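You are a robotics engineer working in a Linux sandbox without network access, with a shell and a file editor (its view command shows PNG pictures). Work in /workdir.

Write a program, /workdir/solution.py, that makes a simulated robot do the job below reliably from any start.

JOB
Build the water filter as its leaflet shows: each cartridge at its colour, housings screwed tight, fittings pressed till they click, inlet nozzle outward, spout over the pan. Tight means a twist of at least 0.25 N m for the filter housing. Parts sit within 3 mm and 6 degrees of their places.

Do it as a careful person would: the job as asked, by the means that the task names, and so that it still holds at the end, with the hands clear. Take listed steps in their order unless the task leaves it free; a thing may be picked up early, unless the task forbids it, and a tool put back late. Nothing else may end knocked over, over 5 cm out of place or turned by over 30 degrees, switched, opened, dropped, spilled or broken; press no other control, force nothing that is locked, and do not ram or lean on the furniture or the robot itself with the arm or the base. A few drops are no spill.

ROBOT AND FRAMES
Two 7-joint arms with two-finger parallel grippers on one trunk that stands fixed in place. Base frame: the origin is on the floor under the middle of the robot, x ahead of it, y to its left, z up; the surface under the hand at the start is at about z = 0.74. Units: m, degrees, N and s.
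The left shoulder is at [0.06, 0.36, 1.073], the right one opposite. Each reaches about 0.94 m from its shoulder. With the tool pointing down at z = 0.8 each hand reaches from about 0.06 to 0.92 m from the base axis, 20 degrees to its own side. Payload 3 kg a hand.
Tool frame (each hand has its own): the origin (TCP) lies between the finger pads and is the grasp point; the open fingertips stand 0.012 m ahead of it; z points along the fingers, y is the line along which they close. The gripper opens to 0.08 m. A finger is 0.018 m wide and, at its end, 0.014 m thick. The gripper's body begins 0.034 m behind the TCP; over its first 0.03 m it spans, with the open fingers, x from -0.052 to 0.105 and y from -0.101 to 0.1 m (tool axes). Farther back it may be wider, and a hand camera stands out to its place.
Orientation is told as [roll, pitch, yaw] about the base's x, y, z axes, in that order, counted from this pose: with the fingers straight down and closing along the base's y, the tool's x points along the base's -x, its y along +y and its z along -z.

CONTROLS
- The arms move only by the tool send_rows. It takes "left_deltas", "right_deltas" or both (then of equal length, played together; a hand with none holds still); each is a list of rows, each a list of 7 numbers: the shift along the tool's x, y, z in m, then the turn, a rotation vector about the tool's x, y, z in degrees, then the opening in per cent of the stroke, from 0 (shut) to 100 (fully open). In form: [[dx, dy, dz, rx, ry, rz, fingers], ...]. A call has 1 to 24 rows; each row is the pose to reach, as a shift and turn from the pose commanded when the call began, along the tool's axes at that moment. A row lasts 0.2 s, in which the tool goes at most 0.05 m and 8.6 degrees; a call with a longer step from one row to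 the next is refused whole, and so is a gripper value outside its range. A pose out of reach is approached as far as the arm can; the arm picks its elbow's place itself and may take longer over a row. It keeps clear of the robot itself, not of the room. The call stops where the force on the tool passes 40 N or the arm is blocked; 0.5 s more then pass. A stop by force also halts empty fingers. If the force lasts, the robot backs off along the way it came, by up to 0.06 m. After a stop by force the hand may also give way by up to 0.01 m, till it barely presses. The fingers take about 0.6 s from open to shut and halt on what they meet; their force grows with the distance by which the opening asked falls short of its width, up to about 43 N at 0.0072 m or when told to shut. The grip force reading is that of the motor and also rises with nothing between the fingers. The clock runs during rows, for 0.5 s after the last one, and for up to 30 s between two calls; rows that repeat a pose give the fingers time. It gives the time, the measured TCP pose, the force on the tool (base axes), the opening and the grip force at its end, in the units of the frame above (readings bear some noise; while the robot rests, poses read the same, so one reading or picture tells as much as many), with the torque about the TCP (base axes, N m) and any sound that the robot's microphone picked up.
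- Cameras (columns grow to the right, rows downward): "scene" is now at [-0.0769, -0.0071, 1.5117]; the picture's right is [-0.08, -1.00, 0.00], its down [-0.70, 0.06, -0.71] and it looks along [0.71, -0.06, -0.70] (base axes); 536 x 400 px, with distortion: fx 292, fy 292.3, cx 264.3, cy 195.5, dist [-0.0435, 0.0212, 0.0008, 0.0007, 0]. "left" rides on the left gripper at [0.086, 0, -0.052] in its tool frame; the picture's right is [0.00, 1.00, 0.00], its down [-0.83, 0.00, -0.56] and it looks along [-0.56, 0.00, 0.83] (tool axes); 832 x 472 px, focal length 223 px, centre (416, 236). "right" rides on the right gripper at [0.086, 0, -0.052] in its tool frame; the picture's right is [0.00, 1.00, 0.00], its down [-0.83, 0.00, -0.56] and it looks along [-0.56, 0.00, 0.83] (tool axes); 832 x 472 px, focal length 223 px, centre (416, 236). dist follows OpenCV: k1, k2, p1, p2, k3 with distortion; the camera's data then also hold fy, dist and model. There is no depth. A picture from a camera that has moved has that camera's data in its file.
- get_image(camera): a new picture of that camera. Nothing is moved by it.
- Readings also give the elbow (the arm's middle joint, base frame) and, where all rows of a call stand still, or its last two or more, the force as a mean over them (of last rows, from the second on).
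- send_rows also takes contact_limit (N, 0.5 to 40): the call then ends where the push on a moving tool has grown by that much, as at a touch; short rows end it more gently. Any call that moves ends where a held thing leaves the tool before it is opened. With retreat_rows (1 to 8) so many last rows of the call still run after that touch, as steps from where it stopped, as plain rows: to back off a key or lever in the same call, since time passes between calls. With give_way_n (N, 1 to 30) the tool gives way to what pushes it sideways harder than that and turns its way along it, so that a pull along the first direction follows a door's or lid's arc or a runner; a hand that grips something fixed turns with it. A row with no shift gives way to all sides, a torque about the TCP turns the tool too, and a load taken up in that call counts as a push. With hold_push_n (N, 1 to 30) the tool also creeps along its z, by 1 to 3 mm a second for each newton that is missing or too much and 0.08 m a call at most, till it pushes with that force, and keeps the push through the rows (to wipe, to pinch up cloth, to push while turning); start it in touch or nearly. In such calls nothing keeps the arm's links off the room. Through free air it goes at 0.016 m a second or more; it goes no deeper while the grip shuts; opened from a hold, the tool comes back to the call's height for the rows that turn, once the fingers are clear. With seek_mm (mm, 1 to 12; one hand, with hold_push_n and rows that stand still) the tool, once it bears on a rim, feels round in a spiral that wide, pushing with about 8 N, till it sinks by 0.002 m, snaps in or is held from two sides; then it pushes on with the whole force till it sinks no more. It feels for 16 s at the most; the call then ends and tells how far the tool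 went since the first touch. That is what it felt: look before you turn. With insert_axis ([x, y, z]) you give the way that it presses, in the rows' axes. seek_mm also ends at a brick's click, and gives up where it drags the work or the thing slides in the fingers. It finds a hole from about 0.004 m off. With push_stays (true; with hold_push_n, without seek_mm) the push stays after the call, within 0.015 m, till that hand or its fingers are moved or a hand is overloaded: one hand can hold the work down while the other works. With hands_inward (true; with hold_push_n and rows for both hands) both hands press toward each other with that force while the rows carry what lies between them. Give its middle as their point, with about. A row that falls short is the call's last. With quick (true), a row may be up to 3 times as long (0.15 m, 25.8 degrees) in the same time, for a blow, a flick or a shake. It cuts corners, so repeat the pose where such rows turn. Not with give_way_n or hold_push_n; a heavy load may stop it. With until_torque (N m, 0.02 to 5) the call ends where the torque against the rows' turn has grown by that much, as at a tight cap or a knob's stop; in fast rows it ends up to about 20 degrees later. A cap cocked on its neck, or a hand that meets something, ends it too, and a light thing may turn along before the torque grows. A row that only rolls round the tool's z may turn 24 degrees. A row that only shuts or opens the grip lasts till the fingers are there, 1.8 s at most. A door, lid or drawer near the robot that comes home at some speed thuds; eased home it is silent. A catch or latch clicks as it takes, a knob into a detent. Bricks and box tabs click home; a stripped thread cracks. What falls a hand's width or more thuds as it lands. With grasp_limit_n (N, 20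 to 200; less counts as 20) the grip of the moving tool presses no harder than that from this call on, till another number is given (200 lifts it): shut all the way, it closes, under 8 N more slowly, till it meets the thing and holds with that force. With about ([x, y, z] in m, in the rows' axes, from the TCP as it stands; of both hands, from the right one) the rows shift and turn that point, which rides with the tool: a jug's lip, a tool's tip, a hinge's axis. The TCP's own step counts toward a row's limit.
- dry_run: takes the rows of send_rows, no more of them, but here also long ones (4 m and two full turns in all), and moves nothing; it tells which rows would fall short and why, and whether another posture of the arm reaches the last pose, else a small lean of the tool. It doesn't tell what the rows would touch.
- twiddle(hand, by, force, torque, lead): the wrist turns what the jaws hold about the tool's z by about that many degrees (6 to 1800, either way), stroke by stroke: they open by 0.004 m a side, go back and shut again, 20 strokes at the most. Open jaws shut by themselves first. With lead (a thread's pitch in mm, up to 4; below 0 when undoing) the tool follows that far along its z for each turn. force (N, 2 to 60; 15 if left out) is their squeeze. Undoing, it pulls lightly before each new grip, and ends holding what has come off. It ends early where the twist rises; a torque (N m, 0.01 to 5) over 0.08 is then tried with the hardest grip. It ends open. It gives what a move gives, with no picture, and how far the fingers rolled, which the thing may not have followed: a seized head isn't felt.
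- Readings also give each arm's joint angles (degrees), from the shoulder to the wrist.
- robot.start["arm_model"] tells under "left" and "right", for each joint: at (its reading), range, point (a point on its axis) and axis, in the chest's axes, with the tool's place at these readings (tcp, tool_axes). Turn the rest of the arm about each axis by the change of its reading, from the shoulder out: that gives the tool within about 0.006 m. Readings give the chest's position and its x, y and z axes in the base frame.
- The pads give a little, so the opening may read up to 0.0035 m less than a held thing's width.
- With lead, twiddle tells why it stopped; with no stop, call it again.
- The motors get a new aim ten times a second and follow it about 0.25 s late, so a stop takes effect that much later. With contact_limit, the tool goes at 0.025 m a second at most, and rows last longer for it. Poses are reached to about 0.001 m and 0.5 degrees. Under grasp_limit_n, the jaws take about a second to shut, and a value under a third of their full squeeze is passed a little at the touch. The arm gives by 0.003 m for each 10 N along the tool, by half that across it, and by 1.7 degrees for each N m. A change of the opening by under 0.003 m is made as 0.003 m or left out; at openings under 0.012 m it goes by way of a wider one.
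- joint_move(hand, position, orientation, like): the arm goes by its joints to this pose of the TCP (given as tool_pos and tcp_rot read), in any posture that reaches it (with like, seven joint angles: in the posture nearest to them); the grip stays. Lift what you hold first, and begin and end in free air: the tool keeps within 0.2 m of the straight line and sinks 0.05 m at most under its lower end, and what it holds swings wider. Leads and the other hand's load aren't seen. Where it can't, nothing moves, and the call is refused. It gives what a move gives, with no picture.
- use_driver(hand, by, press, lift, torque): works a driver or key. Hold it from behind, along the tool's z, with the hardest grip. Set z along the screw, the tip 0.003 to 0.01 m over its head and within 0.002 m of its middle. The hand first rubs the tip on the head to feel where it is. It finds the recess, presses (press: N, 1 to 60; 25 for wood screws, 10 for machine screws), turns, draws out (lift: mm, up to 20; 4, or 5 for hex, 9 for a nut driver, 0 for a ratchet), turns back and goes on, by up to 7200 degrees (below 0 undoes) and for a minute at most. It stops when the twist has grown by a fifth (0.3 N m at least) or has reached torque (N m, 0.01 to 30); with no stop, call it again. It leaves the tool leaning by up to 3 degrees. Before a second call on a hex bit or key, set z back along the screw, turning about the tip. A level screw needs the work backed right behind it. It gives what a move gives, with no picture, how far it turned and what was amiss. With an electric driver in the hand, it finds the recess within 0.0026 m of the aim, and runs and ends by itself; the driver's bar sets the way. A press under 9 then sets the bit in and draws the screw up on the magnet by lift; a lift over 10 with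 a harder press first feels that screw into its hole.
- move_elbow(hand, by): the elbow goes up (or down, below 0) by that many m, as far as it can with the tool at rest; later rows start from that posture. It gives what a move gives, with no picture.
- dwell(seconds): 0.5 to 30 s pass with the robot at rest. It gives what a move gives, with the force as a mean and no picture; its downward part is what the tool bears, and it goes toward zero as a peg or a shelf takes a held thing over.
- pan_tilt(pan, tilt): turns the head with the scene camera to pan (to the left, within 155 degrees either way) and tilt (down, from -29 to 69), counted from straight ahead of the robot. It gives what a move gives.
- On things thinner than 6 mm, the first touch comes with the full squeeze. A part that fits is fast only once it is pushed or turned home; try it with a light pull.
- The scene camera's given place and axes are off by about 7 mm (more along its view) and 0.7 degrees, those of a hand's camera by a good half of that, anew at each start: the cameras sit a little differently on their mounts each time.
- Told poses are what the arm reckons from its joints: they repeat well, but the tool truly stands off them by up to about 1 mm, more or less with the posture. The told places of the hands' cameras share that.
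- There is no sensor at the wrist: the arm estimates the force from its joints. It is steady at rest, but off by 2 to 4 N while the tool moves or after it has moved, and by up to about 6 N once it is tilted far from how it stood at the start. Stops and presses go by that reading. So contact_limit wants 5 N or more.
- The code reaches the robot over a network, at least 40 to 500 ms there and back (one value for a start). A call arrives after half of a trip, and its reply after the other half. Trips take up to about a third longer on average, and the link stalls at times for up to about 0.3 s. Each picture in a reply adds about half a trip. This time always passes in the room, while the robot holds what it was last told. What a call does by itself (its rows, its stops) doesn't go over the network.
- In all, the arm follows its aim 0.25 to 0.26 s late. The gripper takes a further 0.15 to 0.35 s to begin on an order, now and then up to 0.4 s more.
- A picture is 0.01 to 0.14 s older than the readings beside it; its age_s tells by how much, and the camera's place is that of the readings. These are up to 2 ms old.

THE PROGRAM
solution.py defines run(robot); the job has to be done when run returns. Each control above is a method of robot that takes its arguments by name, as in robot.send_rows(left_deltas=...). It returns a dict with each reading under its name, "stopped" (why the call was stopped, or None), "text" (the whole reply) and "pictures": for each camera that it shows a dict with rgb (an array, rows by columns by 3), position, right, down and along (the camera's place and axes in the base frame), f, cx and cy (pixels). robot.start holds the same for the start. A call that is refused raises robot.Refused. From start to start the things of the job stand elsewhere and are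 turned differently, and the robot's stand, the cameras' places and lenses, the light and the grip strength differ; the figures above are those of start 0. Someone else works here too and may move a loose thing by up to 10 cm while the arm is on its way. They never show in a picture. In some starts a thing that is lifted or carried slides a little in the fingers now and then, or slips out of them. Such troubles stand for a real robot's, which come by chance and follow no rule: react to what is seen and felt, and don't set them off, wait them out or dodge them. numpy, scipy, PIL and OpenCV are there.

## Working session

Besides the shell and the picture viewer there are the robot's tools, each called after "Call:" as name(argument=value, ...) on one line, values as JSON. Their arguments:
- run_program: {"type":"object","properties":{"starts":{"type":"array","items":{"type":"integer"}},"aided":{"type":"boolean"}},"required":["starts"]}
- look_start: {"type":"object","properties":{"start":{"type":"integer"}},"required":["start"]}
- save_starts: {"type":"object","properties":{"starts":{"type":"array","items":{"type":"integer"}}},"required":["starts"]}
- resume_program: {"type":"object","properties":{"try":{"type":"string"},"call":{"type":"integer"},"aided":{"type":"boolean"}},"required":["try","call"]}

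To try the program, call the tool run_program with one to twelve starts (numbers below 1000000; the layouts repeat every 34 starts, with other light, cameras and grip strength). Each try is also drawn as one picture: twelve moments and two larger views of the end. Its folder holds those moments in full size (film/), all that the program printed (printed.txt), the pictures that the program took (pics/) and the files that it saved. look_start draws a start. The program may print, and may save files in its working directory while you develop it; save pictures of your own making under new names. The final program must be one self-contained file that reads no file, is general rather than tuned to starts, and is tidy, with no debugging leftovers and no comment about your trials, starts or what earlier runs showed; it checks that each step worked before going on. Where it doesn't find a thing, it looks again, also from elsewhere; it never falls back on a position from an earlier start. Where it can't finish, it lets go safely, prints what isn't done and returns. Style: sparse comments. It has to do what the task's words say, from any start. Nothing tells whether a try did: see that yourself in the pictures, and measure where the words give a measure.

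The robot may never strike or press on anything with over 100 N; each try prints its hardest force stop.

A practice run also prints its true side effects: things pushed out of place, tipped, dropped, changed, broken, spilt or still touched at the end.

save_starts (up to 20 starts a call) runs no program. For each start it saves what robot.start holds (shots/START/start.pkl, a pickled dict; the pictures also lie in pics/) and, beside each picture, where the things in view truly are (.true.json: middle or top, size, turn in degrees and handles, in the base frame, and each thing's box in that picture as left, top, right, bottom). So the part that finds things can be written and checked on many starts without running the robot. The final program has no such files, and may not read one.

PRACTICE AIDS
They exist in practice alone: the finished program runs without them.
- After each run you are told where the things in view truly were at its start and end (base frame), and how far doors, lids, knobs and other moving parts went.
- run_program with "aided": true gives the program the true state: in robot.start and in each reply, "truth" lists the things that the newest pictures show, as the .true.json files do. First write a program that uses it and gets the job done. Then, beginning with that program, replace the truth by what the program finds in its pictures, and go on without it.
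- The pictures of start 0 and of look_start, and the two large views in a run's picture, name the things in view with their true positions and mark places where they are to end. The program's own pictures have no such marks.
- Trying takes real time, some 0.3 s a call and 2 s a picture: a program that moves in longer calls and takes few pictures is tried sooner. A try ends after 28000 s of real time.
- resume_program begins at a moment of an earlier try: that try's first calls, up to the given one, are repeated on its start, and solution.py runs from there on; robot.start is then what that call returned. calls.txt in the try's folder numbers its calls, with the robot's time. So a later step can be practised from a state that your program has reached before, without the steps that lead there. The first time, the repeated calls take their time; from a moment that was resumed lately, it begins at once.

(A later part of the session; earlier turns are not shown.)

```bash
cd /workdir; cat src/e_bench.py src/f_plan.py src/g_eyes.py
```

```text
# What is on the bench, and finding it.

LARGE = [CARTRIDGES[2], HOUSING, CARTRIDGES[1], CARTRIDGES[0], SPOUT]
SMALL = [RING, COLLAR, PAN, KNOB, LINK, GRID, ELBOW, SIEVE, VALVE, STOPPER]


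class Part:
    """One part: its pose is None while it is missing, and counts from the tool while it is held.

    last is where it went missing, failed the tool poses with which it couldn't be taken, stage how it was last set down,
    pushes how often it was pressed or screwed in its seat, fast whether it was felt or heard to be home, seat where it is fitted.
    """

    def __init__(self, kind):
        self.kind, self.failed, self.pushes, self.held, self.fast = kind, [], 0, False, False
        self.pose = self.last = self.stage = self.seat = None

    def solids(self):
        return moved(self.pose, self.kind.solids)

    def lose(self):
        self.last, self.pose, self.stage, self.seat = self.pose, None, None, None


class Bench:
    def __init__(self):
        self.parts = [Part(kind) for kind in LARGE + SMALL for _ in range({HOUSING: 3, RING: 3, LINK: 2}.get(kind, 1))]
        self.vacant = []

    def placed(self, *without):
        return [p for p in self.parts if p.pose is not None and not p.held and p not in without]

    def loose(self, *without):
        return [p for p in self.placed(*without) if not p.seat]

    def known(self, *without):
        return FIXED + [solid for p in self.placed(*without) for solid in p.solids()]

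    def unsure(self):
        """Where the tall parts that are missing may be."""
        solids = moved(SPOUT.homes[0], SPOUT.solids) if self.missing(SPOUT) else []
        for last in (p.last for p in self.missing() if p.kind in LARGE):
            anywhere = block((-380, 240), (-440, 640), (740, 875), 'any')
            solids.append(anywhere if last is None else post(740, 875, 300, 'any', at=place(last)[:2] * 1e3))
        return solids

    def missing(self, kind=None):
        return [p for p in self.parts if p.pose is None and kind in (None, p.kind)]

    def taken(self, point):
        """Whether a point lies in or right at a known part, its hollows included, or where a close look has shown nothing."""
        parts = self.known()[len(FIXED):]
        return distance(ROOM[1:] + self.vacant + [Solid(s.pose, s.half, '', s.is_round) for s in parts], point) < 0.002

    def sweep(self, kind, views, area, tries, least):
        """Look for the missing parts of one kind: on their stands, and wherever their colour shows in the area."""
        grid = lattice(*area, (0.744, 0.79 + min(kind.radius, 0.07)), 0.004)
        for home in kind.homes:
            if self.missing(kind) and not self.taken(apply(home, kind.points[0])):
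                search = Search(kind, views, self.known(), place(home), 0.01)
                found = search.best([], [home])
                if found and found.edges > 0.38 and found.seen > 0.5 and mismatch(kind, home, found.pose)[0] < 0.006:
                    self.missing(kind)[0].pose = search.rested(found).pose
        if not self.missing(kind):
            return
        for spot in hot_spots([Window(view, self.known()) for view in views], kind.key, grid, 40):
            if self.missing(kind) and tries >= 0 and not self.taken(spot):
                search = Search(kind, views, self.known(), spot, kind.radius)
                found = search.best(search.around(spot))
                if found and found.quality > least and not self.taken(place(found.pose)):
                    self.missing(kind)[0].pose = search.rested(found).pose
                else:
                    tries -= 1

    def take_stock(self, views, area=((-0.36, 0.24), (-0.56, 0.6))):
        for kinds, tries, least in ((LARGE, 1, 0.55), (LARGE, 2, 0.48), (SMALL, 2, 0.6), (SMALL, 3, 0.54), (LARGE + SMALL, 6, 0.46)):
            for kind in kinds:
                if self.missing(kind):
                    self.sweep(kind, views, area, tries, least)


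# Choosing where to look from, and how to take a part so that it can be put where it has to go.


def viewpoints(arm, centre, size, screens, obstacles, others):
    """Tool poses from which the camera sees a thing past the screens, and from another side than the other eyes; with costs."""
    sides = [Z] + [(turn(Z, a) @ turn(Y, t))[:3, 2] for t in (20, 38, 55) for a in range(0, 360, 30)]
    eyes = np.array([centre + side * (0.115 + size) * k for side in sides for k in (1, 1.3, 1.7, 2.2)])
    probes = centre + DIRECTIONS[:100:5] * size * 0.6
    probes = probes[distance(screens, probes) > 0] if (distance(screens, probes) > 0).any() else probes
    costs = 6 * (cast(screens, eyes[:, None], probes - eyes[:, None]) < 0.98).mean(1) + 2 * np.log(norm(eyes - centre))
    for other in others:
        costs += 3 * np.clip(1 - angle(eyes - centre, other - centre) / 55, 0, 1)
    turns = np.array([turn(Z, yaw) @ turn(Y, pitch) @ DOWN for yaw in range(0, 360, 30) for pitch in (0, 28)])
    tools = (shift(eyes)[:, None] @ turns @ shift(-place(arm.mount))).reshape(-1, 4, 4)
    costs = np.repeat(costs, len(turns)) + 0.3 * (1 + tools[:, 2, 2] > 0.01)
    local = apply(inverse(tools), probes)
    q = apply(inverse(arm.mount), local)
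    hidden = cast(fingers(arm.gap) + PALM[:2], place(arm.mount), local - place(arm.mount)) < 1
    costs += 6 * (hidden | (abs(q[..., :2]) > q[..., 2:] * (1.3, 0.8)).any(-1)).mean(1)
    costs += 2 * norm(place(tools) - place(arm.pose)) + 0.35 * norm(rotvec(tools @ inverse(arm.pose)))
    best = np.argsort(costs)[:1200]
    best = best[arm.clearance(tools[best], obstacles) > 0.018]
    return tools[best], costs[best]


def comfort(rise):
    """The cost of a tool's lean, from how much its fingers point up: none straight down, and infinite from below."""
    lean = np.degrees(np.arccos(np.clip(-rise, -1, 1)))
    return np.where(lean < 100, (lean / 60) ** 2 + np.maximum(lean - 90, 0), np.inf)


def pad_depth(points):
    """How far points in the tool's frame lie inside the edges of the pads."""
    return np.minimum(0.009 - abs(points[..., 0]), np.minimum(points[..., 2] + 0.006, 0.012 - points[..., 2]))


def holds(grips, pose, lean):
    """Families of tool poses, in a part's frame, that put the pads on its grips and differ in place only; with costs."""
    up = pose[2, :3]
    level = unit(np.cross(Z, up) + 1e-6 * X)
    for line, width, axis in grips:
        across = [axis, -axis] if axis is not None else turn(Z, np.arange(0, 360, 15))[:, :3, :3] @ level
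        length, along = norm(line[1] - line[0]), unit(line[1] - line[0])
        points = np.linspace(*line, int(length / 0.001) + 1)
        places = line.mean(0) + along * np.linspace(-1, 1, 23 if length > 0.005 else 29)[:, None] * (length / 2 + 0.012)
        for y in (y for y in across if abs(up @ y) < 0.6):
            aside = np.cross(y, along)
            tcps = (places[:, None] + aside * np.arange(-0.01, 0.011, 0.002)[:, None]).reshape(-1, 3)
            for R in turn(y, np.arange(0, 360, 15 if abs(up[2]) > 0.8 else 7.5))[:, :3, :3] @ np.c_[aside, y, along]:
                if -up @ R[:, 2] > np.cos(np.radians(lean)):
                    depth = pad_depth((points - tcps[:, None]) @ R)
                    span = np.clip(depth / 0.002, 0, 1).sum(1) * 0.001
                    costs = 2 * np.clip(1 - span / min(length + 0.001, 0.013), 0, 1) + 2 * abs(up @ y)
                    costs += 2 * np.clip(1 - depth.max(1) / 0.007, 0, 1) ** 2 + 20 * abs((tcps - line[0]) @ aside)
                    costs += 15 * norm(np.cross(tcps, up)) + 15 * np.maximum(tcps @ up, 0)
                    costs += np.clip(1 - pad_depth((points - up * 0.004 - tcps[:, None]) @ R).max(1) / 0.004, 0, 1.5)
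                    fit = (depth.max(1) > min(0.0022, length / 5)) & (span > (min(0.0045, length / 2) if length > 0.005 else 0))
                    if fit.any():
                        yield frame(R, tcps[fit]), costs[fit], width, line.mean(0)


def room_cost(room):
    return np.where(room > 0.0003, 1.5 * np.clip(1 - room / 0.003, 0, 1) ** 2 + 0.4 * np.clip(1 - room / 0.008, 0, 1), np.inf)


def way_in(tools, gaps, obstacles, heights=(0, 0.007, 0.018, 0.035, 0.06)):
    """The least room round the open hand on its way straight down to each pose."""
    room = np.full(len(tools), 0.008)
    for height in heights:
        free = room > 0
        room[free] = np.minimum(room[free], hand_clearance(lifted(tools[free], height), gaps[free], obstacles, 0.008))
    return room


def way_off(tools, widths, obstacles, sink=0.0):
    """The least room round the hand where it puts a part: shut and pushing that much deeper, then open on its way up."""
    shut = hand_clearance(lifted(tools, -sink), widths, obstacles, 0.001)
    return np.where(shut > 0.0003, way_in(tools, np.minimum(0.08, widths + 0.007), obstacles), shut)


def leading(groups, costs, count):
    """The cheapest few of each group, by index."""
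    order = np.lexsort((costs, groups))
    rank = np.arange(len(order)) - np.searchsorted(groups[order], groups[order])
    return order[(rank < count) & np.isfinite(costs[order])]


class Plan:
    """How to move a part: the tool's pose on it before and after closing, the width and the opening there, and where it may go."""

    def __init__(self, cost, part, arm, posture, tool, closed, width, gap, goals):
        self.cost, self.part, self.arm, self.posture, self.stage = cost, part, arm, posture, None
        self.tool, self.closed, self.width, self.gap, self.goals = tool, closed, width, gap, goals


class Planner:
    """Plans for one part as it lies now, up to some lean of the tool. Rough ones may take it endwise or askew."""

    def __init__(self, part, obstacles, arms, lean=92, rough=False):
        self.part, self.obstacles, self.arms, self.costs = part, obstacles, arms, np.zeros(0)
        kind, pose, families = part.kind, part.pose, []
        for tools, costs, width, middle in holds(kind.grips + kind.tips * rough, pose, lean):
            for skew in (0, -15, 15, -30, 30) if rough and abs(pose[2, 2]) < 0.8 and kind.radius < 0.04 else (0,):
                families.append((about(middle, turn(pose[2, :3], skew)) @ tools, tools, costs + abs(skew) / 20, costs * 0 + width))
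        if not families:
            return
        middles, slack = np.array([frame(tools[0, :3, :3], place(tools).mean(0)) for tools, *_ in families]), 0.009 + kind.radius / 3
        likely = PALM_CLOUD.clearance(pose @ middles, obstacles, 1e-4 - slack) > -slack
        families = [family for family, keep in zip(families, likely) if keep] or families[:1]
        tools, closed, costs, widths = (np.concatenate(column) for column in zip(*families))
        family = np.repeat(np.arange(len(families)), [len(f[0]) for f in families])
        costs += 1.5 * np.clip(1 - distance(kind.solids, place(closed @ arms[0].mount)) / 0.05, 0, 1)
        for failed in part.failed:
            costs += 2.5 * (norm(rotvec(pose @ tools @ inverse(failed))) < 0.3)
        k = np.flatnonzero(hand_clearance(pose @ tools, widths + 0.005, obstacles, 0.001) > 0.0003)
        k = k[hand_clearance(closed[k], widths[k] + 0.0005, kind.solids, 0.001) > -0.0003]
        k = k[leading(family[k], costs[k] + RANDOM.uniform(0, 0.4, len(k)), 8 if rough else 20)]
        gaps = np.minimum(0.08, widths[k] + np.array([0.024, 0.016, 0.01, 0.006])[:, None])
        totals = np.array([cost + room_cost(way_in(pose @ tools[k], gap, obstacles + moved(pose, kind.solids)))
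                           for gap, cost in zip(gaps, (0.1, 0, 0.25, 0.7))])
        self.tools, self.closed, self.widths, self.family = tools[k], closed[k], widths[k], family[k]
        self.costs, self.gaps = totals.min(0) + costs[k] + comfort((pose @ tools[k])[:, 2, 2]), gaps[totals.argmin(0), np.arange(len(k))]
        first, strains = leading(self.family, self.costs, 1), np.full(len(families), np.inf)
        if len(first):
            strains[self.family[first]] = np.min([arm.postures(pose @ self.tools[first], obstacles)[1] for arm in arms], 0)
        self.strains = strains[self.family]

    def best(self, targets, extra, lean=1.0, sink=0.0):
        """The cheapest plan that brings the part to one of the targets, or None. The lean at the target is weighted."""
        if not len(targets) or not len(self.costs):
            return None
        bounds = self.costs[:, None] + lean * comfort(targets[:, 2, :3] @ self.closed[:, :3, 2].T).T + extra
        hopes = bounds + 0.5 * self.strains[:, None] + RANDOM.uniform(0, 0.3, bounds.shape)
        order = np.argsort(hopes, None)[:np.isfinite(hopes).sum()]
        plans, tried = [], set()
        for first in range(0, min(len(order), 20000), 1000):
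            k, t = np.unravel_index(order[first:first + 1000], bounds.shape)
            if plans and min(plan.cost for plan in plans) < hopes[k, t].min() + 1.5:
                break
            room = way_off(targets[t] @ self.closed[k], self.widths[k], self.obstacles, sink)
            costs, pairs = bounds[k, t] + room_cost(room), self.family[k] * len(targets) + t
            best = sorted((n for n in leading(pairs, costs, 1) if pairs[n] not in tried), key=(costs + 0.5 * self.strains[k]).__getitem__)[:60]
            tried.update(pairs[best])
            plans += self.reachable(costs[best], k[best], targets[t[best]], (targets, extra)) if best else []
        return min(plans, key=lambda plan: plan.cost, default=None)

    def reachable(self, costs, chosen, targets, goals):
        plans = []
        ends = np.stack([self.part.pose @ self.tools[chosen], targets @ self.closed[chosen]], 1).reshape(-1, 4, 4)
        for arm in self.arms:
            q, strain = arm.postures(ends, self.obstacles)
            above = arm.converge(lifted(ends, 0.04), q).reshape(-1, 2, 7)
            totals = costs + 0.5 * strain.reshape(-1, 2).sum(1) + 0.15 * np.ptp(above, axis=1).max(1)
            plans += [Plan(total, self.part, arm, postures[0], self.tools[k], self.closed[k], self.widths[k], self.gaps[k], goals)
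                      for total, k, postures in zip(totals, chosen, above) if np.isfinite(total)]
        return plans


# Looking about with both arms. A survey pose is the tool's place in mm, its yaw and its pitch.

SURVEY = {'left': [(-44, 51, 935, 0, 9), (23, 126, 969, -60, 0), (50, 301, 958, 0, 14), (128, 294, 939, -170, 34), (128, 81, 909, 180, 34)],
          'right': [(-64, -52, 935, 0, 9), (-17, -147, 970, 60, 0), (-58, -281, 923, 0, 19), (118, -325, 950, 170, 34), (148, -122, 960, 180, 35)]}
OUTSKIRTS = {'left': [(0, 470, 930, 0, 25), (-200, 400, 930, 30, 30), (-210, 200, 920, 0, 30), (-150, 30, 920, -60, 30)],
             'right': [(-170, -480, 930, 0, 25), (-200, -330, 930, -30, 30), (-210, -170, 920, 0, 30), (-150, -30, 920, 60, 30)]}


class Lookout:
    """Keeps track of the bench. One arm works at a time while the other is parked."""

    def __init__(self, robot):
        self.arms, self.bench = [Arm(robot, side) for side in ('left', 'right')], Bench()
        self.arm = self.arms[1]

    def obstacles(self, *without):
        return self.bench.known(*without) + [solid for arm in self.arms if arm is not self.arm for solid in arm.solids()]

    def park(self):
        rests = self.arm.anchor @ shift(np.array([0.3, 0.36 * self.arm.sign, 1.15]) + np.outer((0, 0.05, 0.1), X)) @ DOWN
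        self.arm.rise(self.obstacles())
        self.arm.reach(rests, np.arange(3), self.obstacles() + self.bench.unsure())

    def use(self, arm):
        if arm is not self.arm:
            self.park()
            self.arm = arm
        return arm

    def handy(self, point):
        return min(self.arms, key=lambda arm: max(0.76, norm(apply(arm.anchor, arm.pivots[0]) - point)) + 0.01 * (arm is not self.arm))

    def tour(self, arm, stops):
        views = []
        self.use(arm).rise(self.obstacles())
        arm.grip(0.08)
        for *at, yaw, pitch in stops[arm.side]:
            obstacles = self.obstacles() + self.bench.unsure()
            tools = lifted(shift(np.array(at) / 1e3) @ turn(Z, yaw) @ turn(Y, pitch) @ DOWN, np.arange(4) * 0.025)
            try:
                arm.reach(tools, np.where(arm.clearance(tools, obstacles) > 0.012, np.arange(4), np.inf), obstacles)
                views.append(arm.look())
            except Trouble:
                arm.rise(self.obstacles())
        return views

    def begin(self, robot):
        """Find the base, calibrate both cameras on it and take stock."""
        base, match = find_base([View(arm, robot.start['pictures'][arm.side]) for arm in self.arms])
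        for back in (0.1, -0.05) if match < 0.6 else ():
            for arm in self.arms:
                arm.slide(shift(0.55 - back, 0.22 * arm.sign, 1.1) @ DOWN)
            base, match = max(find_base([arm.look() for arm in self.arms]), (base, match), key=lambda found: found[1])
        if match < 0.4:
            raise Trouble("the filter's base isn't to be seen")
        for arm in self.arms:
            arm.anchor = inverse(base)
        views = []
        for arm in self.arms:
            for _ in range(3):
                own = self.tour(arm, SURVEY)
                if len(own) > 2 and calibrate(arm, own) > 0.5:
                    break
            views += own
        self.bench.take_stock(views)
        if self.bench.missing():
            self.bench.take_stock(views + [view for arm in self.arms[::-1] for view in self.tour(arm, OUTSKIRTS)])

    def observe(self, centre, size, count, views=(), *without):
        """Views of a place from several sides, beginning with the given ones."""
        arm, views = self.use(self.handy(centre)), list(views)
        obstacles = self.obstacles() + self.bench.unsure()
        while len(views) < count:
            eyes = [place(view.pose) for view in views]
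            arm.reach(*viewpoints(arm, centre, size, self.bench.known(*without), obstacles, eyes), obstacles)
            views.append(arm.look())
        return views

    def register(self, views, point):
        """Set the working arm's anchor afresh by the sockets and labels. If the base has slid, the other arm's follows."""
        cover = self.bench.known()[len(FIXED):] + SLAB + MOUNTS
        if self.arm.load:
            cover += moved(self.arm.pose, self.arm.load.solids())
        pairs = [(Window(view, cover, np.array([0, 0, 0.79]), 0.18), SOCKETS + LABELS) for view in views if view.arm is self.arm]
        pairs = [pair for pair in pairs if not pair[0].empty]
        if pairs:
            cameras = inverse(np.array([window.pose for window, _ in pairs]))
            slid = lambda x: shift(x[:3]) @ about(point, spin(Z * x[3]))
            x, edges = align(pairs, lambda x: cameras @ slid(x), (0.002, 0.002, 1e-6, 0.01), (5, 4, 3, 2, 1.5, 1.5))
            if edges.sum() > 40 and edges.mean() > 0.35:
                for arm in self.arms if norm(x[:2]) > 0.002 else [self.arm]:
                    arm.anchor = inverse(slid(x)) @ arm.anchor

    def locate(self, part, views, resting):
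        """Fit a part afresh near where it should be; it goes missing if it isn't there."""
        search = Search(part.kind, views, self.bench.known(part), place(part.pose), 0.02)
        size = min(0.005, part.kind.radius / 4)
        starts = nudge(part.pose, RANDOM.normal(0, 1, (400, 6)) * np.repeat([size, size / part.kind.radius], 3))
        found = search.best(starts, [part.pose])
        if not found or found.quality < 0.4 and found.edges < 0.55:
            part.lose()
            raise Trouble(f"the {part.kind.name} isn't where it was")
        part.pose = part.kind.nearest((search.rested(found) if resting else found).pose, part.pose)

    def check(self, part, resting=False):
        """See where a part has come to be: from where the hand is, and from another side."""
        try:
            views = self.observe(place(part.pose), part.kind.radius, 2, [self.arm.look()], part)
        except Trouble:
            part.lose()
            raise
        if not resting:
            self.register(views, place(part.pose))
        self.locate(part, views, resting)

    def audit(self, views, parts):
        """Make sure that these parts are still where they were."""
        gone = []
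        for part in parts:
            search = Search(part.kind, views, self.bench.known(part), place(part.pose), 0.01)
            found = search.refine(part.pose, reaches=(3, 2, 1.5)) if search.windows else None
            if found and found.seen > 0.6 * len(search.windows) and found.edges < 0.25 and found.fill < 0.05:
                gone.append(part)
        for part in gone:
            part.lose()
        if gone:
            raise Trouble('things have been moved')

    def inspect(self, *rivals):
        """Fit the held part in the fingers. One view hardly tells depth, so the likely ways for it to move come first."""
        arm, part, view = self.arm, self.arm.load, self.arm.look()
        prior, (_, closing, ahead) = arm.pose @ part.pose, arm.pose[:3, :3].T
        search = Search(part.kind, [view], self.bench.known(), place(prior), 0.03, loose=False)
        if not search.windows:
            return view
        across, down = np.cross(unit(place(prior) - place(view.pose)), closing), closing * closing[2] - Z
        guesses = [(across * mm, 0.012 * mm * mm) for mm in (0, 1.5, -1.5, 3, -3)]
        guesses += [(way * mm, doubt) for way, doubt in ((down, 0.1), (ahead, 0.16)) for mm in (3, 6, 9, 13, 17)]
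        guesses = [(shift(step / 1e3) @ prior, doubt) for step, doubt in guesses]
        guesses += [(arm.pose @ pose, 0.1) for pose in rivals if mismatch(part.kind, pose, part.pose)[1] > 5]
        found = [search.refine(pose, (5e-4, 3e-4, 5e-4, 0.008, 0.012, 0.008), arm.pose) for pose, _ in guesses]
        best = found[np.argmax([1.5 * f.edges + 0.5 * f.fill - doubt for f, (_, doubt) in zip(found, guesses)])]
        if best.edges < 0.5:
            doubt = lambda poses: 0.5 * norm(rotvec(poses @ inverse(prior))) + 15 * norm(place(poses) - place(prior))
            steps = RANDOM.normal(0, 1, (1500, 6)) * (0.003, 0.0003, 0.004, 0.06, 0.3, 0.1)
            trials = arm.pose @ shift(steps[:, :3]) @ spin(steps[:, 3:]) @ part.pose
            for trial in (prior, *trials[np.argsort(doubt(trials) - search.merit(trials))[:5]]):
                other = search.refine(trial, (0.001, 4e-4, 0.001, 0.03, 0.06, 0.04), arm.pose)
                if other.edges - doubt(other.pose) > best.edges - doubt(best.pose) + 0.06 and other.fill > best.fill - 0.1:
                    best = other
        if best.edges > 0.28:
            part.pose = inverse(arm.pose) @ best.pose
        elif best.fill < 0.3 and best.seen > 0.3:
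            raise Trouble(f"the {part.kind.name} isn't to be seen in the fingers")
        return view

    def search(self, part):
        """Look for a missing part: round where it was, then over the whole bench, then closely from place to place."""
        kind, wanted = part.kind, len(self.bench.missing(part.kind))
        places = [] if part.last is None else [place(part.last)[:2]]
        places += [None, *itertools.product((0.16, 0.02), (-0.32, -0.16, 0, 0.16, 0.32))]
        for at in places:
            if at is None:
                self.bench.vacant += [] if part.last is None else [Solid(part.last, [0.012] * 3, '')]
                views = [view for arm in self.arms for stops in (SURVEY, OUTSKIRTS) for view in self.tour(arm, stops)]
                self.bench.take_stock(views)
            else:
                views = self.observe(np.array([min(at[0], 0.17), at[1], 0.77]), 0.08, 3)
                for least in (0.58, 0.47):
                    self.bench.sweep(kind, views, [(middle - 0.17, middle + 0.17) for middle in at], 3, least)
            if len(self.bench.missing(kind)) < wanted:
                return
        self.bench.vacant = []
```

```bash
cd /workdir; cat src/h_hands.py src/i_job.py
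```

```text
# Taking parts, setting them down and fastening them.

PROBES = np.array([(0, 0), (1.2, 0), (-1.2, 0), (0, 1.1), (0, -1.1), (2.3, 0), (-2.3, 0), (1.3, 1.3), (-1.3, -1.3), (1.3, -1.3), (-1.3, 1.3)]) / 1e3
PUSHES = (20, 27, 34)
TIGHT = (LINK, SIEVE, STOPPER, VALVE, KNOB, SPOUT)
# For pressing from above: the opening on the way down, the opening at work, and how far below the part's top the fingertips are.
TOPS = {LINK: (0.022, 0.022, 0), RING: (0.046, 0.046, 0), VALVE: (0.026, 0.0085, 0.0103), SPOUT: (0.03, 0, 0.047)}


class Worker(Lookout):
    def take(self, plan):
        part, arm = plan.part, self.use(plan.arm)
        before, obstacles = part.pose, self.obstacles()
        hover = lifted(before @ plan.tool, 0.04)
        arm.rise(obstacles)
        arm.grip(plan.gap)
        if not arm.fly(hover, plan.posture, obstacles, 0.93):
            part.failed.append(before @ plan.tool)
            raise Trouble('there is no free way')
        views = [arm.look()]
        self.audit(views, [p for p in self.bench.loose() if p.kind in LARGE])
        arm.glide(hover, obstacles)
        views.append(arm.look())
        self.locate(part, views, True)
        if np.any(np.array(mismatch(part.kind, before, part.pose)) > (0.008, 14)):
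            self.locate(part, self.observe(place(part.pose), part.kind.radius, 4, views, part), True)
            raise Trouble(f'the {part.kind.name} lies otherwise than it seemed')
        grasp = frame((spin(Z * rotvec(part.pose @ inverse(before))[2]) @ hover)[:3, :3], place(part.pose @ plan.tool))
        as_it_lay = self.close_on(plan, grasp)
        if not arm.slide(lifted(arm.pose, 0.008), 0.002, contact_limit=10):
            arm.slide(grasp, 0.002, contact_limit=5)
            self.release().fast = True
            part.failed.append(grasp)
            raise Trouble(f'the {part.kind.name} holds against a pull')
        arm.glide(lifted(arm.pose, 0.032), self.obstacles())
        self.inspect(as_it_lay)

    def close_on(self, plan, grasp):
        """Go down and shut the fingers; how the part lay between them before."""
        part, arm, obstacles = plan.part, plan.arm, self.obstacles()
        grasps = lifted(grasp, np.arange(5) * 0.0005)
        room = hand_clearance(grasps, plan.gap, obstacles, 0.0003)
        if room.max() < -0.0007:
            raise Trouble('there is no room for the fingers')
        grasp = grasps[(room - 0.2 * np.arange(5) * 0.0005).argmax()]
        part.failed.append(grasp)
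        arm.glide(lifted(grasp, 0.04), obstacles)
        arm.glide(lifted(grasp, 0.004), obstacles)
        if part.kind is RING:
            short = arm.lower(grasp, 5)
            # With a slanted hand, the finger that rests inside the ring sinks as it shuts.
            arm.slide(lifted(arm.pose, max(abs(grasp[2, 1]) * (plan.gap - 0.005) / 2 - 0.0005, 0)), 0.002)
        else:
            arm.slide(grasp, 0.001, contact_limit=7)
            short = abs(arm.pose[2, 3] - grasp[2, 3])
        if short > 0.0028:
            raise Trouble('the fingers have met something')
        arm.grip(0)
        skew = norm(rotvec(plan.tool @ inverse(plan.closed)))
        if not -0.0038 < arm.gap - plan.width < 0.002 + skew * part.kind.radius:
            arm.grip(plan.gap)
            raise Trouble(f'the fingers have missed the {part.kind.name}')
        held = as_it_lay = inverse(arm.pose) @ part.pose
        if arm.gap - plan.width < 0.002:
            # The pads centre and square what they hold, but leave it as it lay within their plane.
            ideal = inverse(plan.closed)
            held = ideal @ plan.tool @ held
            held = nudge(ideal, np.r_[place(held) - place(ideal), rotvec(held @ inverse(ideal))] * (1, 0, 1, 0, 1, 0))
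        arm.hold(part, held)
        part.failed.pop()
        part.fast, part.pushes = False, 0
        return as_it_lay

    def carry(self, targets, extra, height, sink=0.0):
        """Bring the held part to that height above the best of the targets; that target."""
        arm, obstacles = self.arm, self.obstacles()
        tools = targets @ inverse(arm.load.pose)
        room = way_off(tools, np.full(len(tools), arm.gap), obstacles, sink)
        costs = extra + comfort(tools[:, 2, 2]) + np.where(room > -0.0025, np.minimum(room_cost(room), 3), np.inf)
        return targets[arm.reach(tools, costs, obstacles, height)]

    def release(self):
        """Open as wide as there is room for, and draw back the clearest way."""
        arm, part = self.arm, self.arm.let_go()
        gaps = np.minimum(0.08, arm.gap + np.array([0.026, 0.018, 0.012, 0.008, 0.0045]))
        free = hand_clearance(np.array([arm.pose] * len(gaps)), gaps, self.obstacles(part)) > 0.001
        arm.grip(gaps[free.argmax() if free.any() and part.kind is not RING else -1])
        back = -arm.pose[:3, 2]
        legs = [shift(np.outer(np.linspace(0.004, 0.045, 10), way)) @ arm.pose for way in (Z, unit(Z + back), back)]
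        arm.glide(max(legs, key=lambda leg: arm.clearance(leg, self.obstacles(), 0.003).sum())[-1], self.obstacles())
        return part

    def set_down(self, targets, extra):
        tool = self.carry(targets, extra, 0.012) @ inverse(self.arm.load.pose)
        self.arm.lower(tool, 5)
        self.check(self.release(), True)

    def enter(self, seat, target, forces):
        """Feel for the way into the seat, round where it is seen to be; the tool's pose for the part at home, and how far above that it is."""
        arm, height = self.arm, seat.entry
        for look in sorted({seat.entry, min(seat.entry, 0.03)}, reverse=True):
            if not arm.slide(lifted(target @ inverse(arm.load.pose), look + 0.006), 0.005, contact_limit=6):
                raise Trouble(f'the {seat.kind.name} has met something above its seat')
            self.register([self.inspect()], place(target))
            height = look
        across, tries = unit(np.cross(arm.pose[:3, 1], Z)), 2
        for a, b in PROBES:
            tool = shift(a * across + b * np.cross(Z, across)) @ target @ inverse(arm.load.pose)
            arm.slide(lifted(tool, height + 0.003), 0.004)
            for force in forces:
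                height = arm.lower(tool, force)
                if height < 0.003:
                    break
            if tries and seat.kind in TIGHT and seat.inside <= height < seat.entry - 0.004:
                (tool, height), tries = self.wriggle(tool, height, force), tries - 1
            if height < seat.inside:
                return tool, height
            arm.slide(lifted(arm.pose, 0.003), 0.004)
        raise Trouble(f"the {seat.kind.name} doesn't go in")

    def wriggle(self, tool, height, force):
        """Tilt a part that sticks halfway about its lower end; the tool's pose with which it goes deepest, and how high it stays."""
        arm, tried = self.arm, [(tool, height)]
        end = place(tool @ arm.load.pose) - Z * arm.load.kind.middle
        for tilt in (3.5, -3.5, 7, -7, None):
            trial = min(tried, key=lambda t: t[1])[0] if tilt is None else about(end, turn(tool[:3, 1], tilt)) @ tool
            arm.slide(lifted(arm.pose, max(height + 0.002 - tried[-1][1], 0.0005)), 0.004)
            arm.slide(lifted(trial, max(height + 0.002, tried[-1][1])), 0.004)
            tried.append((trial, arm.lower(trial, force)))
            if tried[-1][1] < max(0.003, height - 0.0028):
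                break
        return tried[-1]

    def insert(self, seat):
        arm, part, clicks = self.arm, self.arm.load, self.arm.clicks
        target = lifted(self.carry(seat.targets(), 0, seat.entry - seat.hold + 0.008, seat.sink), -seat.hold)
        firm = seat.snaps and norm(place(inverse(part.pose))[:2]) < 0.012
        tool, height = self.enter(seat, target, (6, 12, 20) if firm else (6, 10) if seat.snaps else (5,))
        for force in PUSHES if firm else ():
            if arm.clicks == clicks:
                arm.lower(tool, force)
        self.release()
        part.fast = arm.clicks > clicks if seat.snaps else height < 0.002 and not seat.hold
        if seat.snaps and part.fast:
            part.pose = target
        else:
            part.pose = lifted(seat.pose, 0.003) if part.kind is RING else part.pose
            self.check(part)

    def come_over(self, part, point, yaws, gap):
        """Bring the tool straight above a point of a seated part; its pose at that point."""
        arm = self.use(self.handy(point))
        arm.rise(self.obstacles(), point[2] + 0.04)
        arm.grip(gap)
        tools = shift(point) @ turn(Z, yaws) @ DOWN
        costs = room_cost(way_in(tools, np.full(len(tools), gap), self.obstacles(part)) + 0.001)
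        return tools[arm.reach(tools, costs, self.obstacles(), 0.035)]

    def press(self, seat, part):
        """Press a part home from above: a link on both caps, the valve and a ring on their shoulders, the spout by its pipe."""
        wide, gap, below = TOPS.get(part.kind, (0, 0, 0))
        yaws = np.arange(0, 360, 180 if part.kind in (LINK, SPOUT) else 30)
        tool = self.come_over(part, place(seat.pose) + Z * (part.kind.middle - below + 0.012), yaws, wide)
        arm, clicks, part.pushes = self.arm, self.arm.clicks, part.pushes + 1
        self.register([arm.look()], place(seat.pose))
        arm.glide(lifted(tool, max(part.pose[2, 3] - seat.pose[2, 3], 0) + 0.004), self.obstacles())
        arm.grip(gap)
        for force in PUSHES if seat.snaps else (10,):
            if arm.clicks == clicks:
                arm.lower(tool, force)
        part.fast = arm.clicks > clicks
        arm.grip(wide)
        arm.slide(lifted(tool, below + 0.03))
        if part.fast:
            part.pose = part.kind.nearest(seat.pose, part.pose)
        else:
            self.check(part)

    def centre(self, seat, part):
        """Sweep a ring that lies across its boss to the middle."""
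        offset = (place(part.pose) - place(seat.pose)) * (1, 1, 0)
        yaws = np.degrees(np.arctan2(offset[1], offset[0])) + np.array([90, 270, 75, 105, 255, 285])
        tool = self.come_over(part, place(seat.pose) + offset / 2 + Z * 0.015, yaws, 0.08)
        arm, part.pushes = self.arm, part.pushes + 1
        arm.slide(tool, 0.003, contact_limit=6)
        arm.opening = 0.056
        arm.slide(shift(-offset / 2) @ arm.pose, 0.001, contact_limit=8)
        arm.grip(0.07)
        arm.slide(lifted(arm.pose, 0.04))
        part.pose = lifted(seat.pose, 0.006)
        self.check(part)

    def screw(self, seat, part):
        """Turn a housing by its cap till the twist rises; one that has seized too high is undone first."""
        cap = place(part.pose) + Z * (HOUSING.middle - 0.007)
        tool = self.come_over(part, np.r_[(cap + place(seat.pose))[:2] / 2, cap[2]], np.arange(0, 360, 15), 0.072)
        arm, part.pushes = self.arm, part.pushes + 1
        if not arm.slide(tool, 0.003, contact_limit=8):
            raise Trouble('the fingers have met the housing')
        if part.fast:
            arm.call('twiddle', hand=arm.side, by=-450, force=30, torque=0.8, lead=-3)
        arm.call('twiddle', hand=arm.side, by=1200, force=20, torque=0.45, lead=3)
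        part.fast = 'twist at the wrist rose' in arm.text
        part.pose = lifted(part.pose, max(arm.pose[2, 3] - tool[2, 3], seat.pose[2, 3] - part.pose[2, 3]))
        arm.grip(0.072)
        arm.glide(lifted(arm.pose, 0.035), self.obstacles())
        self.check(part)


# The leaflet's steps, and the way through them.


class Seat:
    """Where a part belongs. Counted from there in mm, it comes in from entry, is in below inside, and is let go of at hold.

    The shut hand may sink lower than that.
    """

    def __init__(self, kind, at, z, entry, inside, snaps=False, hold=0, yaws=(0,)):
        self.kind, self.pose, self.snaps, self.yaws = kind, kind.standing(*at, z), snaps, np.array(yaws)
        self.entry, self.inside, self.hold = entry / 1e3, inside / 1e3, hold / 1e3
        self.sink = 0.015 if kind is RING else 0.0012 * snaps

    def targets(self):
        return np.vstack([self.kind.alike(pose) for pose in lifted(self.pose, self.hold) @ turn(Z, self.yaws)])

    def misfit(self, part):
        """How far a part is beside and above this seat, and by how many degrees it is askew."""
        offset = place(part.pose) - place(self.pose)
        return norm(offset[:2]), offset[2], mismatch(self.kind, self.targets(), part.pose)[1].min()

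    def has(self, part):
        """Whether the part is in this seat, though maybe not home."""
        limits = 0.003 + self.kind.radius / 6, min(self.entry, 0.02), 6 if self.kind is ELBOW and not part.fast else 20
        return np.all(np.less(self.misfit(part), (0.018, 0.02, 35) if self.kind is RING else limits))

    def is_home(self, part, slack):
        if self.snaps or self.kind is HOUSING and not part.fast:
            return part.fast
        limits = 0.0025, min(0.004, self.entry / 2), max(3, np.degrees(0.002 / self.kind.radius))
        return np.all(np.less(self.misfit(part), np.multiply(limits, slack + (part.fast and not self.hold))))


STEPS = [[Seat(LINK, (-50, 92), 782.3, 11, 5, True), Seat(LINK, (-50, 26), 782.3, 11, 5, True), Seat(SIEVE, (-50, 150), 779.5, 16, 5)],
         [Seat(STOPPER, (-50, -24), 782.3, 11, 6, True), Seat(VALVE, (-50, -66), 781.5, 12, 7.5, True), Seat(ELBOW, (-50, 150), 780, 27, 8, True)],
         [Seat(COLLAR, (45, -135), 779.5, 20, 5), Seat(KNOB, (-50, -66), 803, 13.5, 7, True), Seat(PAN, (-40, -135), 779.7, 7, 2.2)],
         [*[Seat(RING, at, 779.5, 30, 30, hold=28) for at in BOSSES], Seat(GRID, (-40, -135), 782, 17.5, 4)],
         [Seat(kind, at, 791.3, 19.5, 6) for kind, at in zip(CARTRIDGES, BOSSES)],
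         [Seat(HOUSING, at, 783.5, 106, 12, hold=7.5) for at in BOSSES],
         [Seat(SPOUT, (45, -135), 782.2, 17, 5.5, True)]]
SPOUT_STAND = Seat(SPOUT, (155, -185), 750.5, 18.5, 5.5, yaws=range(0, 360, 15))
STAGES = 'direct', 'stand', 'fetch'
PAN_FRAME = np.array([-0.04, -0.135, 0.78])
SPOTS = np.array([PAN_FRAME, *itertools.product((-0.16, -0.23), np.arange(-0.36, 0.5, 0.06), [TABLE])])


class Job(Worker):
    def where(self, part):
        return self.arm.pose @ part.pose if part.held else part.pose

    def resting(self, part, seat, poses, extra=0.0):
        """Free places on a level top for a part turned like these poses, with costs. Large parts await their turn at the sides."""
        kind, others, waits = part.kind, self.bench.known(part)[len(FIXED):], part.kind is not seat.kind
        turned = (turn(Z, np.arange(0, 360, 30))[:, None] @ frame(poses[:, :3, :3])).reshape(-1, 4, 4)
        turned = lifted(turned, 0.0003 - apply(turned, kind.cloud.points)[..., 2].min(1))
        upright, way = (abs(turned[:, 2, 2]) > 0.95).all(), norm((SPOTS - place(self.where(part)))[:, :2])
        costs = 2 * way + 3 * norm(SPOTS - place(seat.pose)) + waits * (3 * (kind in LARGE) * (abs(SPOTS[:, 1]) < 0.28) + 5 * (way < 0.08))
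        costs[0] = costs.min() if upright and kind.radius < 0.036 and not waits else np.inf
        costs[distance(others + BOARD[:1], SPOTS + Z * 0.02) < min(kind.radius, 0.055) + 0.005] = np.inf
        costs += 30 * np.maximum(kind.radius + 0.04 - distance(others + ROOM[1:], SPOTS), 0)
        best = np.argsort(costs)[:3]
        targets = (shift(SPOTS[best])[:, None] @ turned).reshape(-1, 4, 4)
        costs = np.repeat(costs[best] - costs.min(), len(turned)) + np.resize(extra, len(targets))
        costs += 0.7 * (1 + targets[:, 0, 2]) * (not upright)
        free = kind.cloud.clearance(targets, others + BOARD[:1] + ROOM[1:]) > 0.012
        targets, costs = targets[free], costs[free]
        if upright:
            return targets, costs
        return np.vstack([lifted(targets, drop) for drop in (0, 0.004, 0.009)]), np.concatenate([costs, costs + 1, costs + 2.5])

    def direct(self, part, seat, obstacles):
        """A plan that takes the part to its seat in one go."""
        plan = abs(part.pose[2, 2]) > 0.9 and Planner(part, obstacles, self.arms, 22).best(seat.targets(), 0, 3, seat.sink)
        return plan or Planner(part, obstacles, self.arms).best(seat.targets(), 0, 1, seat.sink)

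    def stand(self, part, seat, obstacles):
        """A plan that stands the part up where there is room to take it from above."""
        if part.kind is SPOUT:
            return seat.kind is SPOUT and not SPOUT_STAND.has(part) and self.direct(part, SPOUT_STAND, obstacles)
        goals = self.resting(part, seat, np.array([SAME, turn(X, 180)][:1 + part.kind.ends]))
        plan = abs(part.pose[2, 2]) > 0.9 and Planner(part, obstacles, self.arms, 22).best(*goals)
        return plan or Planner(part, obstacles, self.arms).best(*goals)

    def fetch(self, part, seat, obstacles):
        """A plan that lays the part on its side on the front of the table, or so nearly that it tips over by itself."""
        kind, up = part.kind, part.pose[2, :3]
        if abs(up[2]) > 0.7:
            sides = (kind.flat, -kind.flat) if kind.turns else circle(1, 1, 8)
            slants = (0,) if kind in LARGE else (0, 0.5)
            poses = np.array([swing(unit(side + slant * up), Z) for slant in slants for side in sides])
            extra = 3 * abs(poses[:, 2, 2]) + 3 * (kind is SPOUT) * (poses[:, 2, 1] > 0)
            return Planner(part, obstacles, self.arms).best(*self.resting(part, seat, poses, extra))
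        goals = self.resting(part, seat, kind.levelled(part.pose)[None])
        plan = Planner(part, obstacles, self.arms, 55).best(*goals)
        if kind not in LARGE and not (plan and plan.cost < 4.5):
            return Planner(part, obstacles, self.arms, 55, rough=True).best(*goals) or plan
        return plan

    def stages(self, part, seat):
        """The stages that would bring a part on toward the seat, or out of the way if it isn't its turn."""
        upright = part.pose[2, 2] > 0.7 or part.kind.ends and part.pose[2, 2] < -0.7
        if part.kind is not seat.kind:
            return STAGES[1:] if upright or part.kind in LARGE else STAGES[2:]
        return STAGES[:1] if part.stage == 'stand' and upright else STAGES[:2] if part.stage == 'fetch' else STAGES

    def best_move(self, parts, seat, without=(), more=()):
        """A good plan of the earliest stage that has one, or else the cheapest; as if some parts were gone, or more solids there."""
        plans = []
        for k, stage in enumerate(STAGES):
            for part in (p for p in parts if stage in self.stages(p, seat)):
                plan = getattr(self, stage)(part, seat, self.bench.known(part, *without) + list(more))
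                if plan:
                    plan.cost, plan.stage = plan.cost + 4 * k, stage
                    plans.append(plan)
            if any(plan.cost < 4 * k + 8 for plan in plans):
                break
        return min(plans, key=lambda plan: plan.cost, default=None)

    def make_room(self, parts, seat, depth=0):
        """A plan that moves aside something that keeps the hand from these parts, or from the seat."""
        points = np.array([place(p.pose) + Z * 0.04 for p in parts] + [place(seat.pose)])
        near = sorted(self.bench.loose(*parts), key=lambda other: distance(other.solids(), points).min())[:6]
        if not self.best_move(parts, seat, near):
            return None
        suspects = next(([other] for other in near if self.best_move(parts, seat, [other])), near[:3])
        plan = next(filter(None, (self.best_move([other], seat) for other in suspects)), None)
        return plan or not depth and self.make_room(suspects[:1], seat, 1)

    def in_the_way(self, parts, seat):
        """Loose parts that lie on the seat, or that would be shut in behind the filter once it stands tall."""
        loose = self.bench.loose(*parts)
        yield from (p for p in loose if seat.kind.cloud.clearance(seat.pose, p.solids())[0] < 0.002)
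        tall = [solid for later in STEPS[5] for solid in moved(later.pose, HOUSING.solids)]
        for part in (p for p in loose if seat.kind in CARTRIDGES and p.kind in (HOUSING, SPOUT) and p.pose[0, 3] > 0.08):
            if abs(part.pose[1, 3]) < 0.3 and not SPOUT_STAND.has(part) and not self.best_move([part], seat, self.bench.loose(), tall):
                yield part

    def move(self, parts, seat):
        """Take one of the parts a stage nearer to the seat, or first what is in the way."""
        choices = itertools.chain(([other] for other in self.in_the_way(parts, seat)), [parts])
        plan = next(filter(None, (self.best_move(some, seat) or self.make_room(some, seat) for some in choices)), None)
        if not plan:
            for part in parts:
                part.lose()
            raise Trouble(f"the {seat.kind.name} can't be got at")
        self.take(plan)
        plan.part.stage = plan.stage
        if plan.stage == 'direct':
            self.insert(seat)
        elif plan.stage == 'stand' and plan.part.kind is SPOUT:
            self.insert(SPOUT_STAND)
        else:
            self.set_down(*plan.goals)

    def advance(self, seat, slack):
        """Do the next thing toward filling a seat."""
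        for part in self.bench.missing():
            if part.last is not None and part.pose is None:
                self.search(part)
                part.last = None
        parts = [p for p in self.bench.loose() if p.kind is seat.kind]
        part = next((p for p in parts if seat.has(p)), None)
        if not parts:
            self.search(self.bench.missing(seat.kind)[0])
        elif not part:
            self.move(parts, seat)
        elif seat.is_home(part, slack):
            part.seat = seat
            self.review(seat)
        elif seat.kind is HOUSING and part.pushes < 4:
            self.screw(seat, part)
        elif seat.kind is RING and part.pushes < 4 and seat.misfit(part)[0] > (0.003, 0.001)[part.pushes % 2] and seat.misfit(part)[1] > 0.005:
            self.centre(seat, part)
        elif part.pushes < (5 if seat.kind is RING else 2 * seat.snaps):
            self.press(seat, part)
        else:
            self.move([part], seat)

    def review(self, seat):
        """Before the housings go on and at the end, see that what only rests in its seat is still there."""
        kinds = CARTRIDGES if seat.kind in CARTRIDGES else [PAN, GRID] * (seat.kind is SPOUT)
        parts = [p for p in self.bench.placed() if p.seat and p.kind in kinds]
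        if parts and len(parts) == len(kinds):
            middle = np.mean([place(p.pose) for p in parts], 0)
            self.audit(self.observe(middle, 0.04 * len(parts), 2, [], *parts), parts)

    def recover(self, seat=None):
        """Put down what is held, on a stand, on a free place or else right below, and go up."""
        arm = self.arm
        for remedy in range(0 if seat else 2, 4):
            try:
                pose = arm.load and arm.load.kind.levelled(self.where(arm.load))
                if arm.load and remedy == 0 and arm.load.kind is SPOUT and pose[2, 2] > 0.7:
                    self.insert(SPOUT_STAND)
                elif arm.load and remedy == 1:
                    self.set_down(*self.resting(arm.load, seat, pose[None]))
                elif arm.load and remedy > 1:
                    arm.slide(lifted(arm.pose, TABLE - arm.pose[2, 3]), 0.004, contact_limit=5)
                    self.release().lose()
                if not arm.load:
                    return arm.escape(self.obstacles())
            except Trouble:
                continue

    def empty_seats(self):
        """The seats that are still to be filled, step by step."""
        filled = [part.seat for part in self.bench.parts]
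        return list(filter(None, ([seat for seat in step if seat not in filled] for step in STEPS)))

    def build(self):
        tries = collections.Counter()
        while self.empty_seats():
            seat = min(self.empty_seats()[0], key=lambda seat: tries[seat] // 12)
            tries[seat] += 1
            if tries[seat] > 36:
                raise Trouble(f"the {seat.kind.name} can't be fitted")
            try:
                self.advance(seat, 1 + max(tries[seat] - 5, 0) / 12)
            except (Trouble, ValueError):
                self.recover(seat)


def run(robot):
    job = Job(robot)
    try:
        job.begin(robot)
        job.build()
    except Trouble as trouble:
        print('Stopped:', trouble)
    finally:
        job.recover()
    try:
        job.park()
    except Trouble:
        print("The arm couldn't be drawn back.")
    if job.empty_seats():
        print('Not fitted:', ', '.join(seat.kind.name for step in job.empty_seats() for seat in step))
```

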